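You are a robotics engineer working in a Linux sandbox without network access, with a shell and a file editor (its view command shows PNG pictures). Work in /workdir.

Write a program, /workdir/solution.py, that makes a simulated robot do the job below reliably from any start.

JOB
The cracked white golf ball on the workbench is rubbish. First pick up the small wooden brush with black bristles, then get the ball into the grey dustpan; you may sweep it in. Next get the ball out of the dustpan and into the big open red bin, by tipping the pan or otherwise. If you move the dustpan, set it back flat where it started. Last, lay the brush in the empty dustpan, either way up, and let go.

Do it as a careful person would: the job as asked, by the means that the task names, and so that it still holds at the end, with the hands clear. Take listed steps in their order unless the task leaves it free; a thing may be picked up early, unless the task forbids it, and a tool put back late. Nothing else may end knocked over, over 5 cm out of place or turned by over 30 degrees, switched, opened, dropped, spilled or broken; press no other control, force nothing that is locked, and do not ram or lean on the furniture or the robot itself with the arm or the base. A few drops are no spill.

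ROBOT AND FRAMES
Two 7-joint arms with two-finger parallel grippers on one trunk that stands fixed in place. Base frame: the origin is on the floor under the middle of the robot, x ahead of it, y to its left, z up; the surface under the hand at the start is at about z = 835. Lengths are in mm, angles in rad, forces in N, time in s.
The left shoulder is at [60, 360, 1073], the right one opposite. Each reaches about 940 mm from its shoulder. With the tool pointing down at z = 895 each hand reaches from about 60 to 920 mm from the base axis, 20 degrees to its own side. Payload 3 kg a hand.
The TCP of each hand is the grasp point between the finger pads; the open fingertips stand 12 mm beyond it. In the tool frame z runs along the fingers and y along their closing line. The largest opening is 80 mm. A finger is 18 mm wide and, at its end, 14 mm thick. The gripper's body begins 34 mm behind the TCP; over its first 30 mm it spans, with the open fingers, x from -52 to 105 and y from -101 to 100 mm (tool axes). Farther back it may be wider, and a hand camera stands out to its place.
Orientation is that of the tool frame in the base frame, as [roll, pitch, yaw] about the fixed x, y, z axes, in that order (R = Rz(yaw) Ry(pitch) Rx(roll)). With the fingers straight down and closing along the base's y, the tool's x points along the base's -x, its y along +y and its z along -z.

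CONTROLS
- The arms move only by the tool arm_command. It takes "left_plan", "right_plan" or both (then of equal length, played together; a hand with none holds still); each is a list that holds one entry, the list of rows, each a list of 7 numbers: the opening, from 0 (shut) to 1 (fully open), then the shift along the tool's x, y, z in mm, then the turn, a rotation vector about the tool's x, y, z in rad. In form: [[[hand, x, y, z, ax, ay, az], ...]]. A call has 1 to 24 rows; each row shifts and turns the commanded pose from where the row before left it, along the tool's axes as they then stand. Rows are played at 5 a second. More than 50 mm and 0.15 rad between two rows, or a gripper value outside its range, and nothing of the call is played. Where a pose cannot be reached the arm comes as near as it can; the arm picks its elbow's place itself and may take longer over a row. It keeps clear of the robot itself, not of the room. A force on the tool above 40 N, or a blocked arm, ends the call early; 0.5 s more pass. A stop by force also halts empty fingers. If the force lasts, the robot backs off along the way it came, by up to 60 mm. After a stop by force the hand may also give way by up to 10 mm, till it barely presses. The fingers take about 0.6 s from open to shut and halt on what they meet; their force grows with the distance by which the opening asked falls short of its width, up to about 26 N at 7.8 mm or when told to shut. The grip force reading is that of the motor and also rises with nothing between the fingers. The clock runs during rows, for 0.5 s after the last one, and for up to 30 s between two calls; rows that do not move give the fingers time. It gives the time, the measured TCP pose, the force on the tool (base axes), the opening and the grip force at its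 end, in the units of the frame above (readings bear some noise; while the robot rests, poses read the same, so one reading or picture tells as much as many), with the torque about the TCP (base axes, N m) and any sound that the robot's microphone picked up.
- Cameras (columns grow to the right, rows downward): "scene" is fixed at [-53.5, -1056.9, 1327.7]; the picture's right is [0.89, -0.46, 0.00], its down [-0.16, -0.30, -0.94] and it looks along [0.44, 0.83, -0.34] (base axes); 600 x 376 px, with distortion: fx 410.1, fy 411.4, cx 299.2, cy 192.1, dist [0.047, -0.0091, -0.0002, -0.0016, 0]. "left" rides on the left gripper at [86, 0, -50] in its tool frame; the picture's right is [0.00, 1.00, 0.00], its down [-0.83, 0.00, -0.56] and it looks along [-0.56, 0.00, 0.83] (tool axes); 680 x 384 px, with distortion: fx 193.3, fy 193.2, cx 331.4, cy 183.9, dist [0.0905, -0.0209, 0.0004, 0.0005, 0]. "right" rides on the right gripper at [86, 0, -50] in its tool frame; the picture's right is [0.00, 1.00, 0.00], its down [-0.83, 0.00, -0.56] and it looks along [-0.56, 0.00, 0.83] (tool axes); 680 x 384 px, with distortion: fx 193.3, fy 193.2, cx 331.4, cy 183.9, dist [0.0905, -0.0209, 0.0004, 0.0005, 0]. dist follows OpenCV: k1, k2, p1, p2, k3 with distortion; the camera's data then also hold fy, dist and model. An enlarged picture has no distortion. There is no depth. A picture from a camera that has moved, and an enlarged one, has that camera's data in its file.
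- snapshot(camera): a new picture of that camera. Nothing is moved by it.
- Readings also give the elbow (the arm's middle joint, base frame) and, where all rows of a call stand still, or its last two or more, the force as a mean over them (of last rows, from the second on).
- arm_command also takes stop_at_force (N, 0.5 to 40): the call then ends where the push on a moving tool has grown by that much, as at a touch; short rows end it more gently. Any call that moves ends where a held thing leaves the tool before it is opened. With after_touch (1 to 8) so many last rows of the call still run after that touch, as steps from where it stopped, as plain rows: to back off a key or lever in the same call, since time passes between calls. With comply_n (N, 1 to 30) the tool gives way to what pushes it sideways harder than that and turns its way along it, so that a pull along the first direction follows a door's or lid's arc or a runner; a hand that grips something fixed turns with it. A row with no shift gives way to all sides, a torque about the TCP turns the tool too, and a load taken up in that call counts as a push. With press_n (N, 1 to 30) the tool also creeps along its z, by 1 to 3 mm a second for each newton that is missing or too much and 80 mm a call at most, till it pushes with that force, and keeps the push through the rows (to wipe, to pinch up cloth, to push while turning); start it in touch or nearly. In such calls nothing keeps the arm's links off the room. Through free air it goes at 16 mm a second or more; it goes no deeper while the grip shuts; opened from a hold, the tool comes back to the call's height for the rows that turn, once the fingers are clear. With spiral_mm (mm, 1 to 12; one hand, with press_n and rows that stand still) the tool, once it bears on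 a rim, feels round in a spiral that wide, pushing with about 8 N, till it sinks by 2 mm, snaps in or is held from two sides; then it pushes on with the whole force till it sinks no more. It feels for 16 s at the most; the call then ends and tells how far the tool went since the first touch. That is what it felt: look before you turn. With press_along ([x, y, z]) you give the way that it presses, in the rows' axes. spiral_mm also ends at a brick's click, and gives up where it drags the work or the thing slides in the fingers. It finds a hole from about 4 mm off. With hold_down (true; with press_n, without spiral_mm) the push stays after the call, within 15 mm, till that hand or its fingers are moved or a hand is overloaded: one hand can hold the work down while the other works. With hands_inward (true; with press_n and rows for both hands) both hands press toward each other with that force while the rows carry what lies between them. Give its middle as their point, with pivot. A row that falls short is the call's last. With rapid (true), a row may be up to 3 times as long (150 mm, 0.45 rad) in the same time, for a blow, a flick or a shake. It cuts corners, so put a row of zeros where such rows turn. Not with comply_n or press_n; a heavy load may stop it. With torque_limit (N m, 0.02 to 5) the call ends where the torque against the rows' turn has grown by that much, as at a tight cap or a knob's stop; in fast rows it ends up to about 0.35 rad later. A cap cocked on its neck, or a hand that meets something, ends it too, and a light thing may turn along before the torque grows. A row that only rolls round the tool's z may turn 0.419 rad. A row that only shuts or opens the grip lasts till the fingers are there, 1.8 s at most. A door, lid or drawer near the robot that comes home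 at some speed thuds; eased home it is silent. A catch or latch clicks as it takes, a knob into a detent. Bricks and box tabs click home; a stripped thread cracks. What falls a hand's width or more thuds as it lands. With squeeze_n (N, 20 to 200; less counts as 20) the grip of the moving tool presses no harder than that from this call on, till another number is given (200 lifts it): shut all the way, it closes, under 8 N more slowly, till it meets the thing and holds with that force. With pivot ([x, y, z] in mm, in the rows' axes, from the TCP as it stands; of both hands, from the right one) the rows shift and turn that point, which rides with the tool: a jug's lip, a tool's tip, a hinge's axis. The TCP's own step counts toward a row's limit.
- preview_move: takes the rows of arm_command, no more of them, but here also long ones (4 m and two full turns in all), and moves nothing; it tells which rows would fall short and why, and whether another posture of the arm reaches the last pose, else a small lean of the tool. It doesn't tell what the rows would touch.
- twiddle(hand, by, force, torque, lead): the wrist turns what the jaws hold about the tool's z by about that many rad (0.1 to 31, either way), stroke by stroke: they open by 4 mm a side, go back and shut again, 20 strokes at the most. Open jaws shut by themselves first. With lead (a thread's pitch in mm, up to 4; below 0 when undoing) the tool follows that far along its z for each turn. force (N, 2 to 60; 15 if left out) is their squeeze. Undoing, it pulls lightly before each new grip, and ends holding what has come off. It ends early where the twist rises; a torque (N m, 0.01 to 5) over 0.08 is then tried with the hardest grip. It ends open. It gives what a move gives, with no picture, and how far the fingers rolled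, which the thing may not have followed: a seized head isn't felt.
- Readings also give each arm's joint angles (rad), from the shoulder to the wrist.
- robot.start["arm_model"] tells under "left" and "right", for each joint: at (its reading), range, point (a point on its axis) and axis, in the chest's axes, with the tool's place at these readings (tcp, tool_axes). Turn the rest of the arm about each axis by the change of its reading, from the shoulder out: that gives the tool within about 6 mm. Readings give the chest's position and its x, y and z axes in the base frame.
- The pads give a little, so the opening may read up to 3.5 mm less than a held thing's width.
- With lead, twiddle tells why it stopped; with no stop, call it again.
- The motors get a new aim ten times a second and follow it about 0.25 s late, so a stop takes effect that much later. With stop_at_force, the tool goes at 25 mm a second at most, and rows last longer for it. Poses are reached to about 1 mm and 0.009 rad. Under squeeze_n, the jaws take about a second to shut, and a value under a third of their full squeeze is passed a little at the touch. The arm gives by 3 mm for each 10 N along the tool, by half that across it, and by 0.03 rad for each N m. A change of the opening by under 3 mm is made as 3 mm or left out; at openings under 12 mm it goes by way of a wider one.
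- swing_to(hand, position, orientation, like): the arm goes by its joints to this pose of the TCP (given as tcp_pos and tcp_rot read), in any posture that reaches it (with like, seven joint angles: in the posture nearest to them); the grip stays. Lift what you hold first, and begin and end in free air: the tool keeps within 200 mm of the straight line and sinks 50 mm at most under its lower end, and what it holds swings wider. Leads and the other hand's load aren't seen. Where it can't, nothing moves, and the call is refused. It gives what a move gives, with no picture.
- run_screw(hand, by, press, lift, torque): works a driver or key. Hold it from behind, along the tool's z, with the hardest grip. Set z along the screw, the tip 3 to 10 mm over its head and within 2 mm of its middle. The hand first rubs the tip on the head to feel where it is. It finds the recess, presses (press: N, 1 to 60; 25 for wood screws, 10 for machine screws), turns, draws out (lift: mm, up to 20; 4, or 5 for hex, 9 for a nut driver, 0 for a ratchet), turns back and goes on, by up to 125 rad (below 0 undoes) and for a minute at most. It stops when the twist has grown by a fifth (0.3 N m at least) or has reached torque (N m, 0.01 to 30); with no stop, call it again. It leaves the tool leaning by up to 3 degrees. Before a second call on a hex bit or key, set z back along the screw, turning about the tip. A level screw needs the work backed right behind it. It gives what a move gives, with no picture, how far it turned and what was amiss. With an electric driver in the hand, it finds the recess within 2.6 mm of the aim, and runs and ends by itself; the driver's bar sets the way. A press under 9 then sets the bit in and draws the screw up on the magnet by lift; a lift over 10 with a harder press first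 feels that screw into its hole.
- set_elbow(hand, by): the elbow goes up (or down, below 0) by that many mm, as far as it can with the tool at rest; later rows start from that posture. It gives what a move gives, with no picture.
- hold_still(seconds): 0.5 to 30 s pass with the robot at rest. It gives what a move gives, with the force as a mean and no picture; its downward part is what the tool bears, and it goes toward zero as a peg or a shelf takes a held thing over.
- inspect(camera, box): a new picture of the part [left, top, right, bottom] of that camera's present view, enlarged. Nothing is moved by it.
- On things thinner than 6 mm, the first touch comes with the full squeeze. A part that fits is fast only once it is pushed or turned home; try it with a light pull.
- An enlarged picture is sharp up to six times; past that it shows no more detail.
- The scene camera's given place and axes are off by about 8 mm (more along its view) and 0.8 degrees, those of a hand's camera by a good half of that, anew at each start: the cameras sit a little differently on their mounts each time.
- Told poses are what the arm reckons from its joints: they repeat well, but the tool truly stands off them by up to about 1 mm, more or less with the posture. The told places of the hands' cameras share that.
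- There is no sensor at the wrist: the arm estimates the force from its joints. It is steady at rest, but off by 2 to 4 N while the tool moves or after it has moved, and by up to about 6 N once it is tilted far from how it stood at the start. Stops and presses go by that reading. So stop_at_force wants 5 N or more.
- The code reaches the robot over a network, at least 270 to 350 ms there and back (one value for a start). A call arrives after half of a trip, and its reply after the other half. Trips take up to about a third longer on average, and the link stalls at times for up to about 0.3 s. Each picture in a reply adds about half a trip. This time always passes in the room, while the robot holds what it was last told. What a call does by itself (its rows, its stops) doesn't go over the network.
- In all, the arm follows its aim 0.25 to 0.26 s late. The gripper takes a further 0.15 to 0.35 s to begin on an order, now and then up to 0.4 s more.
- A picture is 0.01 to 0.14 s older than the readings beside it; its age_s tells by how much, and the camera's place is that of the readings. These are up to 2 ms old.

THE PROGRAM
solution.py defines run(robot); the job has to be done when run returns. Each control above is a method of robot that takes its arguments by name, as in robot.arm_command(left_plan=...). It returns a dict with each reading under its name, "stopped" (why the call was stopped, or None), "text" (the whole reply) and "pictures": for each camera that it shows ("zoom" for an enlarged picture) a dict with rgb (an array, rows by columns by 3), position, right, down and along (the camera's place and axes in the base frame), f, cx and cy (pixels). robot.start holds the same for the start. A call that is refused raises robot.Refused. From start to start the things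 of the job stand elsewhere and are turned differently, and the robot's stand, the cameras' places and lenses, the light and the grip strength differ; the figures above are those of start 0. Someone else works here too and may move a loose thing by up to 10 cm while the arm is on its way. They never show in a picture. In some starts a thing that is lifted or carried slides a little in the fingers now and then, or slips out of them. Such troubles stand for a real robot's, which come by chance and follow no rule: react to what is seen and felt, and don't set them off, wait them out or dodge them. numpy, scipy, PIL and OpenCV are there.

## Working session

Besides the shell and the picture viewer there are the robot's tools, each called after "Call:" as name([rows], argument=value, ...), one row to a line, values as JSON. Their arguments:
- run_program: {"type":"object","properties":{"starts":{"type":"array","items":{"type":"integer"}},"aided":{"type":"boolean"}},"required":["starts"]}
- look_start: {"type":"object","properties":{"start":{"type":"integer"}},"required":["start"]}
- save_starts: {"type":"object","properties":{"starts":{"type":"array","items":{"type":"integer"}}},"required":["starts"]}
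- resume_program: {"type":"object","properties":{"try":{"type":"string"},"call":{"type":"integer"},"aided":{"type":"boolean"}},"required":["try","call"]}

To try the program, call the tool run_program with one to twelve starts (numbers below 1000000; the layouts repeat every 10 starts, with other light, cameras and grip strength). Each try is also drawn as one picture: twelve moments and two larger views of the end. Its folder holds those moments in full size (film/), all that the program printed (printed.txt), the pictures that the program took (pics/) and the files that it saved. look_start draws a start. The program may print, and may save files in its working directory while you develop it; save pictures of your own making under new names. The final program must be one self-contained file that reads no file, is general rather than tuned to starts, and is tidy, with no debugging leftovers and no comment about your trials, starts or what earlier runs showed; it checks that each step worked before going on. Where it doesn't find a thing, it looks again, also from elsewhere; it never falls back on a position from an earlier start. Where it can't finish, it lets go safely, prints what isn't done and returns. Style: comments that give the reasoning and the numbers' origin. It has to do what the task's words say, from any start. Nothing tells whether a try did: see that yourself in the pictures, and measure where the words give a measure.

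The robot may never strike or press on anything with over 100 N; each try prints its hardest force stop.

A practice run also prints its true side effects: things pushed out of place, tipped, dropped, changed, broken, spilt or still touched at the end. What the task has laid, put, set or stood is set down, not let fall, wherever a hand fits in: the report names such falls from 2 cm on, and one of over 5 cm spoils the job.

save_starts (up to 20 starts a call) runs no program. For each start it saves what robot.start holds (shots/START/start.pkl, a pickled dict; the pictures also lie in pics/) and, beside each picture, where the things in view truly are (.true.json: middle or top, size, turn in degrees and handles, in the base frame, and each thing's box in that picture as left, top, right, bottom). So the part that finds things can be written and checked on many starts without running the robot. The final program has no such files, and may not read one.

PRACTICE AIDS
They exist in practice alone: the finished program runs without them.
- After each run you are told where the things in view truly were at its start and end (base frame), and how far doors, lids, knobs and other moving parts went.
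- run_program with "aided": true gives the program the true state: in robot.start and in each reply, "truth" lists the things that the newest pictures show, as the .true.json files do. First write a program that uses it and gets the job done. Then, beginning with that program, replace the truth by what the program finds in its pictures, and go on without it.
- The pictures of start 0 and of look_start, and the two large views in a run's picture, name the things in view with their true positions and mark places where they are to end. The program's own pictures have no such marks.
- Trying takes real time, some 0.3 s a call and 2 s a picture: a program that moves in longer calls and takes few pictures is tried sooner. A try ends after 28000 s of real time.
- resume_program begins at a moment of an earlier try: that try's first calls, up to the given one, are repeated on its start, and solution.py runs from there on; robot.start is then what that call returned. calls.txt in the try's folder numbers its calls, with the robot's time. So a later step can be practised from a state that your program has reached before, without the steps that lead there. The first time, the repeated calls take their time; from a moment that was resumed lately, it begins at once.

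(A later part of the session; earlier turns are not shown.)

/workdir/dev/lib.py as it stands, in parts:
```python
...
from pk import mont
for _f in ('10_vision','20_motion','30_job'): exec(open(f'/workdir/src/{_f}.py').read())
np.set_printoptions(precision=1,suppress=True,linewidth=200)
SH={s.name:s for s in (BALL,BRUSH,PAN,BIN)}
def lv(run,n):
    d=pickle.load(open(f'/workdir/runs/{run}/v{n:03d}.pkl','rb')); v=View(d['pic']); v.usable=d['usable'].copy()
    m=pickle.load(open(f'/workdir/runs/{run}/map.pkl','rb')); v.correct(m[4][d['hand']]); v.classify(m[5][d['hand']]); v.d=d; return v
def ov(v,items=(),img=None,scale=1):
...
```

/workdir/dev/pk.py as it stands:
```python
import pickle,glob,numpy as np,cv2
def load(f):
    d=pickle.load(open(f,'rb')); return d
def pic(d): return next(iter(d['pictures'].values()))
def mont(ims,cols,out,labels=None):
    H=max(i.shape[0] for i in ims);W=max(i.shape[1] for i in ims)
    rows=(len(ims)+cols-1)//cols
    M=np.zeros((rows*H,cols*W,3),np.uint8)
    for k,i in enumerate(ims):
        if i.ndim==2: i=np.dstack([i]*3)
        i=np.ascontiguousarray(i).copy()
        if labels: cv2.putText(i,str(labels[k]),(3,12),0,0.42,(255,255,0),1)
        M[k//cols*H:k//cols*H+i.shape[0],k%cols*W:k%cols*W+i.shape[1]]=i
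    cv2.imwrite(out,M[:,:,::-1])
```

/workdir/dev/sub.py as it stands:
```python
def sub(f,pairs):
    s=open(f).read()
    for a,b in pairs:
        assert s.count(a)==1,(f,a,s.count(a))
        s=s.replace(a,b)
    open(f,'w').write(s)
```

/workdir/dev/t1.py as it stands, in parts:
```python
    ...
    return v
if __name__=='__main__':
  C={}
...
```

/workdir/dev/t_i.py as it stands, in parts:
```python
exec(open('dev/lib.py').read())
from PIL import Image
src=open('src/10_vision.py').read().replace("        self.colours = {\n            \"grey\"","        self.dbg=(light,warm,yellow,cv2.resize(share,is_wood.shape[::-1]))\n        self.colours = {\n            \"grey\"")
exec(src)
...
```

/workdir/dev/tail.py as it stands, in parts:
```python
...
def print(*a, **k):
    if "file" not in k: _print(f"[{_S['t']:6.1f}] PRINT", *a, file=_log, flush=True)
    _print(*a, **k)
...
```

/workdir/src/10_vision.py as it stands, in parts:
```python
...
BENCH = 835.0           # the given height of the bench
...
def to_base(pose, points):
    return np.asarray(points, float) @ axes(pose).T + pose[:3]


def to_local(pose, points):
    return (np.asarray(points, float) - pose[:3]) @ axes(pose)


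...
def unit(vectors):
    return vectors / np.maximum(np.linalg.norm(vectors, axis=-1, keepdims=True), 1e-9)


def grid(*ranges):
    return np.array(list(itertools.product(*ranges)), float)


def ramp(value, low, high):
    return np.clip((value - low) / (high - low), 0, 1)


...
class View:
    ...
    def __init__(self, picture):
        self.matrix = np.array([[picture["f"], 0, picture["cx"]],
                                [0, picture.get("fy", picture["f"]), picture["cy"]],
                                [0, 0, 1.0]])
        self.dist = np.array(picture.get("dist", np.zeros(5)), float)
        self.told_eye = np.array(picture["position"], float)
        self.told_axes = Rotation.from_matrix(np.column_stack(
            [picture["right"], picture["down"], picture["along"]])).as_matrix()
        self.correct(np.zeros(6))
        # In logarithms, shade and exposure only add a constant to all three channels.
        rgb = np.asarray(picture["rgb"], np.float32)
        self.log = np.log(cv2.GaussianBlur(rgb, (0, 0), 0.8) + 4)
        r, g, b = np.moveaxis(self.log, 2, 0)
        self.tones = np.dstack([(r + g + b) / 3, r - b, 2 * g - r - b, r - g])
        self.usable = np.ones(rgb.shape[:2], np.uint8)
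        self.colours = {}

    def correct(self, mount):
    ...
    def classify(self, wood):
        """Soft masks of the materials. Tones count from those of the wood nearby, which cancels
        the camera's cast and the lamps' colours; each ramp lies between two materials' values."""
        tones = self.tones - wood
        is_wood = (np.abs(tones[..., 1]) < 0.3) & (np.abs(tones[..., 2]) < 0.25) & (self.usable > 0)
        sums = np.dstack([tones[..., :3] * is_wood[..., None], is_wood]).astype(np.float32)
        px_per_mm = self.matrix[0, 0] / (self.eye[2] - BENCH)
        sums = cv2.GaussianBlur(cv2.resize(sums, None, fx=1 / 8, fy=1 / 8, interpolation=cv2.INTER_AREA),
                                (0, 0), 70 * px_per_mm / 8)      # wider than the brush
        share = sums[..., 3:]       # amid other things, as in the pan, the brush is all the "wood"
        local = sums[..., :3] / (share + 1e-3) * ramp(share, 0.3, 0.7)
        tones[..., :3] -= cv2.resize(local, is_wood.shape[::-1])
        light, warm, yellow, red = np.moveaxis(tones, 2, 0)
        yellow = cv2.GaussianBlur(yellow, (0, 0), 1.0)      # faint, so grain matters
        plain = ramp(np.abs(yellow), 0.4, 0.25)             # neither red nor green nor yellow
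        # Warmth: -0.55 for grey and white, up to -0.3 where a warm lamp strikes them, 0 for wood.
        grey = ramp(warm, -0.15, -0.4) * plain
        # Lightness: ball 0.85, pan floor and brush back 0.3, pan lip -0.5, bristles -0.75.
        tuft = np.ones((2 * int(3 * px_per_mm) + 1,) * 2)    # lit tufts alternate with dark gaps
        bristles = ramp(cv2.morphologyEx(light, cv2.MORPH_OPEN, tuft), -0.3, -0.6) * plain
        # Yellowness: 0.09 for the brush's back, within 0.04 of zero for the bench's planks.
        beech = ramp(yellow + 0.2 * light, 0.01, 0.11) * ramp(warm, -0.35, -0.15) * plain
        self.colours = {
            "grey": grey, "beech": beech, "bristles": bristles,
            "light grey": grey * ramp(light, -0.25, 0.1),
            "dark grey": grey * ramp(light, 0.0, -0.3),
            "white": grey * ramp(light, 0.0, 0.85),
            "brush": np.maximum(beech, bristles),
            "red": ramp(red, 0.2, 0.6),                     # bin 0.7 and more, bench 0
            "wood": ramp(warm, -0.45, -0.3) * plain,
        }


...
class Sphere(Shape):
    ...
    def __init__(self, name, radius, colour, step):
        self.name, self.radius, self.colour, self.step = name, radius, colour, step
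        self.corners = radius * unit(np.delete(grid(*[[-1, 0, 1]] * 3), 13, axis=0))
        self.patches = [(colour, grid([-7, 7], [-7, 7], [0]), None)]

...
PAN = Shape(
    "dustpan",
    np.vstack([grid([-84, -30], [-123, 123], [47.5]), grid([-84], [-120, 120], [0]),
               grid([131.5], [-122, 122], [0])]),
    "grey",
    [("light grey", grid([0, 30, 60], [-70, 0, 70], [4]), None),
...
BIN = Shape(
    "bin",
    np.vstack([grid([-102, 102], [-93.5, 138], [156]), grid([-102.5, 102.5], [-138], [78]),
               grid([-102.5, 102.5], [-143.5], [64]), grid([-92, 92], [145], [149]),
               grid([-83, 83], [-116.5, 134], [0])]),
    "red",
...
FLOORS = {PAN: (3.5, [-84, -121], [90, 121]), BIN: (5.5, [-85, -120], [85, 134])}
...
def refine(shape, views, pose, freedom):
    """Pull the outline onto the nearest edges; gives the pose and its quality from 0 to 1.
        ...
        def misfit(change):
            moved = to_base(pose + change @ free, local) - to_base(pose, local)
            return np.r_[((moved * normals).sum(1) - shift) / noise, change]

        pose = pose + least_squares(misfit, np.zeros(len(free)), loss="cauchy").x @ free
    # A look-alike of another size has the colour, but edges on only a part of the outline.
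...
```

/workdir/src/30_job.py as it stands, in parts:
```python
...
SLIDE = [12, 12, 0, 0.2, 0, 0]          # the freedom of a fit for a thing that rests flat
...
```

```bash
cd /workdir && nproc && cp src/10_vision.py /tmp/vis_old.py && python - <<'E'
import sys; sys.path.insert(0,'dev')
from sub import sub
sub('src/10_vision.py',[
("""        share = sums[..., 3:]       # amid other things, as in the pan, the brush is all the "wood"
        local = sums[..., :3] / (share + 1e-3) * ramp(share, 0.3, 0.7)
        tones[..., :3] -= cv2.resize(local, is_wood.shape[::-1])
""","""        tones[..., :3] -= cv2.resize(sums[..., :3] / (sums[..., 3:] + 0.02), is_wood.shape[::-1])
"""),
("""        sums = cv2.GaussianBlur(cv2.resize(sums, None, fx=1 / 8, fy=1 / 8, interpolation=cv2.INTER_AREA),
                                (0, 0), 70 * px_per_mm / 8)      # wider than the brush
""","""        sums = cv2.resize(sums, None, fx=1 / 8, fy=1 / 8, interpolation=cv2.INTER_AREA)
        # The bench runs out of the picture; an island of wood, as in the pan, is the brush.
        parts, _ = label(sums[..., 3] > 0.9)
        sums *= (np.isin(parts, [*parts[0], *parts[:, 0], *parts[:, -1]]) & (parts > 0))[..., None]
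        sums = cv2.GaussianBlur(sums, (0, 0), 70 * px_per_mm / 8)       # wider than the brush
"""),
])
E
cat > dev/regress.py <<'E'
# usage: regress.py vision_file out.pkl ; refits every logged true fit from its logged pose
import sys,re,pickle,glob,os
os.environ['OMP_NUM_THREADS']='1'
exec(open('dev/lib.py').read().replace("open(f'/workdir/src/{_f}.py')","open(sys.argv[1] if _f=='10_vision' else f'/workdir/src/{_f}.py')"))
cv2.setNumThreads(1)
def one(run):
    run=os.path.basename(run); res={}; cache={}
    for line in open(f'runs/{run}/dev.log'):
        m=re.search(r'(FIND|REFINE) (\w+) v(\d+)-(\d+) \[(.*?)\] q=(\S+) err \[(.*?)\] (\S+) tilt (\S+)',line)
        if not m: continue
        name,a,b=m[2],int(m[3]),int(m[4]); p=np.array(m[5].split(),float); p[3:]=np.radians(p[3:]); e=np.array(m[7].split(),float); tilt=float(m[9])
        if b>60 or np.abs(e[:2]).max()>8: continue
        vs=[cache.setdefault(n,None) or cache.__setitem__(n,lv(run,n)) or cache[n] for n in range(a,b+1)]
        T=vs[-1].d['T'][name]; kind=''
        if name=='brush':
            if tilt>80 and tilt<90 and abs(abs(p[5])-1.5)<0.3: p[2]=T[2]; p[4]=0; p[5]=np.sign(p[5])*1.48; kind='side'
            elif tilt>1: continue
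        at=vs[-1].d['at']
        if name in('ball','brush') and 'dustpan' in at:
            for ves in (PAN,BIN):
                l=to_local(at[ves.name],T[:3])[:2]
                if ((l>FLOORS[ves][1])&(l<FLOORS[ves][2])).all(): kind+=' in '+ves.name
        z=vs[0].d['pose'][2]
        kind+=' survey' if len(vs)>5 else ' multi' if len(vs)>1 else ' loaded' if vs[0].d['load'] else ' near' if z<960 else ' hover'
        q=refine(SH[name],vs,p,SLIDE); res[(run,name,a,b,kind)]=(q[1],np.linalg.norm((q[0]-T)[:2]))
    return res
if __name__=='__main__':
    from multiprocessing import Pool
    runs=[r for r in sorted(glob.glob('runs/0[01]*')) if os.path.exists(r+'/map.pkl') and os.path.basename(r)>='008' and r!='runs/012_start35']
    res={}
    for r in Pool(os.cpu_count()).map(one,runs): res.update(r)
    pickle.dump(res,open(sys.argv[2],'wb'))
    for k in sorted({(k[1],k[4]) for k in res}):
        a=np.array([v for kk,v in res.items() if (kk[1],kk[4])==k]); print(f"{k[0]+k[1]:32s} n={len(a):3d} q min {a[:,0].min():.2f} p10 {np.percentile(a[:,0],10):.2f} med {np.median(a[:,0]):.2f}  err med {np.median(a[:,1]):.1f} max {a[:,1].max():.1f}")
E
time python dev/regress.py /tmp/vis_old.py /tmp/r_old.pkl; time python dev/regress.py src/10_vision.py /tmp/r_new.pkl
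```

```text
2
ball hover                       n= 25 q min 0.75 p10 0.78 med 0.85  err med 1.2 max 1.7
ball in bin hover                n= 25 q min 0.42 p10 0.50 med 0.66  err med 1.3 max 2.5
ball in bin multi                n=  1 q min 0.45 p10 0.45 med 0.45  err med 1.4 max 1.4
ball in dustpan hover            n= 50 q min 0.66 p10 0.71 med 0.75  err med 1.3 max 3.1
ball in dustpan near             n= 50 q min 0.47 p10 0.59 med 0.69  err med 1.2 max 3.2
ball near                        n= 50 q min 0.55 p10 0.71 med 0.76  err med 1.1 max 2.7
ball survey                      n= 28 q min 0.53 p10 0.65 med 0.72  err med 1.2 max 2.4
bin loaded                       n= 26 q min 0.55 p10 0.60 med 0.67  err med 2.6 max 5.0
bin survey                       n= 28 q min 0.75 p10 0.81 med 0.85  err med 1.1 max 2.6
brush hover                      n= 53 q min 0.63 p10 0.75 med 0.82  err med 1.6 max 3.0
brush in dustpan hover           n= 44 q min 0.78 p10 0.86 med 0.92  err med 1.7 max 2.6
brush in dustpan near            n= 24 q min 0.87 p10 0.88 med 0.93  err med 2.1 max 4.0
brush multi                      n=  1 q min 0.68 p10 0.68 med 0.68  err med 2.0 max 2.0
brush near                       n=108 q min 0.41 p10 0.60 med 0.81  err med 1.6 max 8.1
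brush survey                     n= 28 q min 0.69 p10 0.71 med 0.82  err med 1.1 max 2.4
brushside in dustpan hover       n=  8 q min 0.40 p10 0.40 med 0.45  err med 3.1 max 3.8
brushside in dustpan multi       n=  6 q min 0.18 p10 0.19 med 0.21  err med 1.6 max 3.4
brushside in dustpan near        n=  4 q min 0.44 p10 0.44 med 0.45  err med 2.6 max 2.8
brushside in dustpan survey      n=  1 q min 0.43 p10 0.43 med 0.43  err med 3.1 max 3.1
brushside multi                  n=  4 q min 0.54 p10 0.54 med 0.63  err med 1.1 max 1.5
brushside near                   n=  8 q min 0.63 p10 0.64 med 0.69  err med 1.6 max 3.7
dustpan loaded                   n= 62 q min 0.30 p10 0.53 med 0.80  err med 1.4 max 7.0
dustpan survey                   n= 28 q min 0.68 p10 0.70 med 0.87  err med 1.1 max 2.6
ball hover                       n= 25 q min 0.75 p10 0.77 med 0.83  err med 1.2 max 1.7
ball in bin hover                n= 25 q min 0.42 p10 0.49 med 0.65  err med 1.3 max 2.5
ball in bin multi                n=  1 q min 0.45 p10 0.45 med 0.45  err med 1.4 max 1.4
ball in dustpan hover            n= 50 q min 0.69 p10 0.70 med 0.75  err med 1.2 max 3.1
ball in dustpan near             n= 50 q min 0.45 p10 0.55 med 0.68  err med 1.2 max 3.2
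ball near                        n= 50 q min 0.57 p10 0.68 med 0.73  err med 1.2 max 2.7
ball survey                      n= 28 q min 0.56 p10 0.64 med 0.74  err med 1.3 max 2.4
bin loaded                       n= 26 q min 0.55 p10 0.60 med 0.67  err med 2.6 max 5.0
bin survey                       n= 28 q min 0.75 p10 0.81 med 0.85  err med 1.1 max 2.6
brush hover                      n= 53 q min 0.63 p10 0.73 med 0.82  err med 1.5 max 3.0
brush in dustpan hover           n= 44 q min 0.62 p10 0.67 med 0.84  err med 1.7 max 2.4
brush in dustpan near            n= 24 q min 0.84 p10 0.87 med 0.90  err med 2.3 max 3.7
brush multi                      n=  1 q min 0.67 p10 0.67 med 0.67  err med 1.9 max 1.9
brush near                       n=108 q min 0.40 p10 0.61 med 0.80  err med 1.7 max 8.1
brush survey                     n= 28 q min 0.69 p10 0.70 med 0.80  err med 1.3 max 2.6
brushside in dustpan hover       n=  8 q min 0.50 p10 0.51 med 0.59  err med 1.7 max 2.2
brushside in dustpan multi       n=  6 q min 0.32 p10 0.32 med 0.34  err med 2.7 max 2.9
brushside in dustpan near        n=  4 q min 0.49 p10 0.50 med 0.54  err med 1.8 max 2.0
brushside in dustpan survey      n=  1 q min 0.57 p10 0.57 med 0.57  err med 1.6 max 1.6
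brushside multi                  n=  4 q min 0.53 p10 0.53 med 0.62  err med 1.1 max 1.3
brushside near                   n=  8 q min 0.61 p10 0.63 med 0.67  err med 1.5 max 3.6
dustpan loaded                   n= 62 q min 0.31 p10 0.58 med 0.88  err med 1.4 max 6.9
dustpan survey                   n= 28 q min 0.69 p10 0.73 med 0.89  err med 1.1 max 2.5
real	0m29.420s
user	0m31.092s
sys	0m8.577s

real	0m25.247s
user	0m31.107s
sys	0m6.459s
```

```bash
cd /workdir && cat > dev/t_j.py <<'E'
exec(open('dev/lib.py').read())
from PIL import Image
r=pickle.load(open('/tmp/r_new.pkl','rb'))
worst=sorted([(v[0],k) for k,v in r.items() if k[4]==' in dustpan hover' and k[1]=='brush'])[:2]+sorted([(v[0],k) for k,v in r.items() if k[4]==' near' and k[1]=='brush'])[:1]
print(worst)
cases=[(k[0],k[2]) for _,k in worst]+[('012_start39',39),('010_start29',44)]
rows=[]
for run,n in cases:
    v=lv(run,n)
    rows.append(np.hstack([cv2.resize(im[:300,90:590],None,fx=.8,fy=.8,interpolation=cv2.INTER_AREA) for im in (ov(v),ov(v,(),v.colours['beech']),ov(v,(),v.colours['bristles']))]))
Image.fromarray(np.vstack(rows)).save('v/g.png')
E
python dev/t_j.py
```

```text
[(np.float64(0.6164084521718477), ('009_start15', 'brush', 30, 30, ' in dustpan hover')), (np.float64(0.6300851247199178), ('010_start24', 'brush', 24, 24, ' in dustpan hover')), (np.float64(0.3953904581258751), ('012_start30', 'brush', 11, 11, ' near'))]
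```

View /workdir/v/g.png

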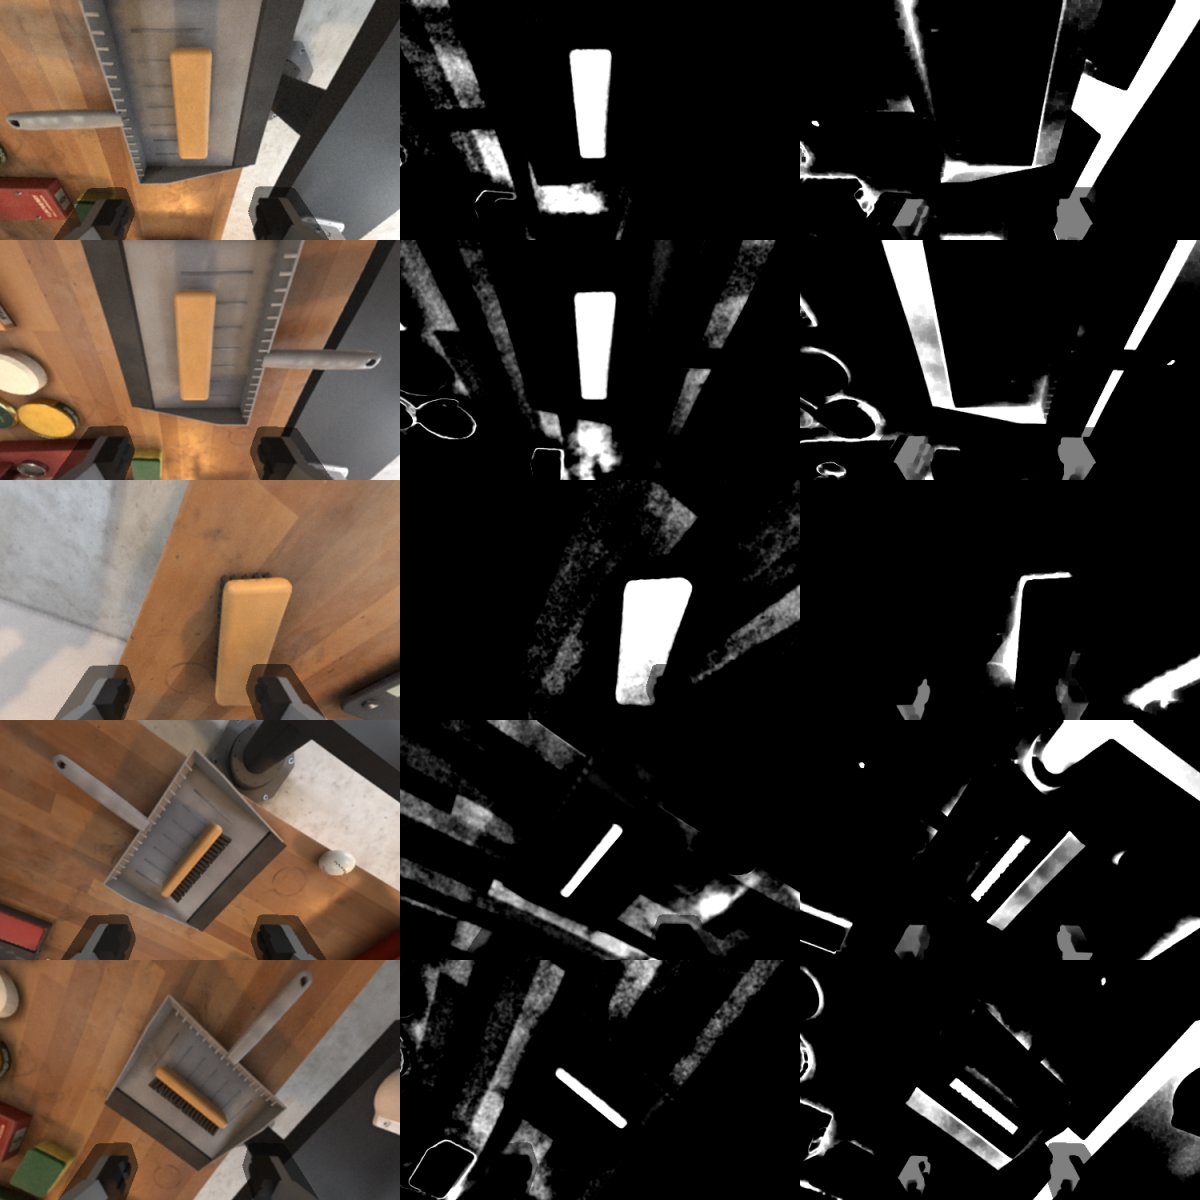

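```bash
cd /workdir && python - <<'E'
import sys; sys.path.insert(0,'dev')
from sub import sub
sub('src/10_vision.py',[
("""        sums *= (np.isin(parts, [*parts[0], *parts[:, 0], *parts[:, -1]]) & (parts > 0))[..., None]
        sums = cv2.GaussianBlur(sums, (0, 0), 70 * px_per_mm / 8)       # wider than the brush
""","""        bench = np.isin(parts, [*parts[0], *parts[:, 0], *parts[:, -1]]) & (parts > 0)
        off_bench = ramp(cv2.resize(distance_transform_edt(~bench), is_wood.shape[::-1]), 2, 3)
        sums = cv2.GaussianBlur(sums * bench[..., None], (0, 0), 70 * px_per_mm / 8)   # wider than the brush
"""),
("""            "brush": np.maximum(beech, bristles),
""","""            "brush": np.maximum(beech, bristles),
"""),
("""        self.colours = {
            "grey": grey,""","""        beech = np.maximum(beech, ramp(warm, -0.5, -0.25) * plain * off_bench)
        self.colours = {
            "grey": grey,"""),
("""            moved = to_base(pose + change @ free, local) - to_base(pose, local)
            return np.r_[((moved * normals).sum(1) - shift) / noise, change]
""","""            moved = to_base(pose + change @ free, local) - to_base(pose, local)
            sunk = np.maximum(BENCH - to_base(pose + change @ free, shape.points)[:, 2], 0)
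            return np.r_[((moved * normals).sum(1) - shift) / noise, sunk, change]
"""),
("""        self.corners = radius * unit(np.delete(grid(*[[-1, 0, 1]] * 3), 13, axis=0))
""","""        self.corners = self.points = radius * unit(np.delete(grid(*[[-1, 0, 1]] * 3), 13, axis=0))
"""),
])
E
python dev/regress.py src/10_vision.py /tmp/r_new.pkl; python dev/t_j.py
```

```text
ball hover                       n= 25 q min 0.75 p10 0.77 med 0.83  err med 1.2 max 1.7
ball in bin hover                n= 25 q min 0.42 p10 0.49 med 0.65  err med 1.3 max 2.5
ball in bin multi                n=  1 q min 0.45 p10 0.45 med 0.45  err med 1.4 max 1.4
ball in dustpan hover            n= 50 q min 0.69 p10 0.70 med 0.75  err med 1.2 max 3.1
ball in dustpan near             n= 50 q min 0.45 p10 0.55 med 0.68  err med 1.2 max 3.2
ball near                        n= 50 q min 0.57 p10 0.68 med 0.73  err med 1.2 max 2.7
ball survey                      n= 28 q min 0.56 p10 0.64 med 0.74  err med 1.3 max 2.4
bin loaded                       n= 26 q min 0.55 p10 0.60 med 0.67  err med 2.6 max 5.0
bin survey                       n= 28 q min 0.75 p10 0.81 med 0.85  err med 1.1 max 2.6
brush hover                      n= 53 q min 0.63 p10 0.73 med 0.82  err med 1.5 max 3.0
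brush in dustpan hover           n= 44 q min 0.49 p10 0.51 med 0.70  err med 0.9 max 2.1
brush in dustpan near            n= 24 q min 0.46 p10 0.62 med 0.83  err med 1.4 max 1.8
brush multi                      n=  1 q min 0.67 p10 0.67 med 0.67  err med 1.9 max 1.9
brush near                       n=108 q min 0.40 p10 0.61 med 0.80  err med 1.7 max 8.1
brush survey                     n= 28 q min 0.58 p10 0.66 med 0.77  err med 1.2 max 2.6
brushside in dustpan hover       n=  8 q min 0.82 p10 0.82 med 0.83  err med 2.1 max 2.8
brushside in dustpan multi       n=  6 q min 0.73 p10 0.76 med 0.80  err med 2.0 max 2.1
brushside in dustpan near        n=  4 q min 0.66 p10 0.66 med 0.68  err med 2.1 max 2.5
brushside in dustpan survey      n=  1 q min 0.84 p10 0.84 med 0.84  err med 1.5 max 1.5
brushside multi                  n=  4 q min 0.53 p10 0.53 med 0.62  err med 1.1 max 1.3
brushside near                   n=  8 q min 0.61 p10 0.63 med 0.67  err med 1.5 max 3.6
dustpan loaded                   n= 62 q min 0.31 p10 0.58 med 0.88  err med 1.4 max 6.9
dustpan survey                   n= 28 q min 0.69 p10 0.73 med 0.89  err med 1.1 max 2.5
[(np.float64(0.4872590656583369), ('012_start30', 'brush', 33, 33, ' in dustpan hover')), (np.float64(0.5059365060191162), ('012_start30', 'brush', 26, 26, ' in dustpan hover')), (np.float64(0.39539045847117776), ('012_start30', 'brush', 11, 11, ' near'))]
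```

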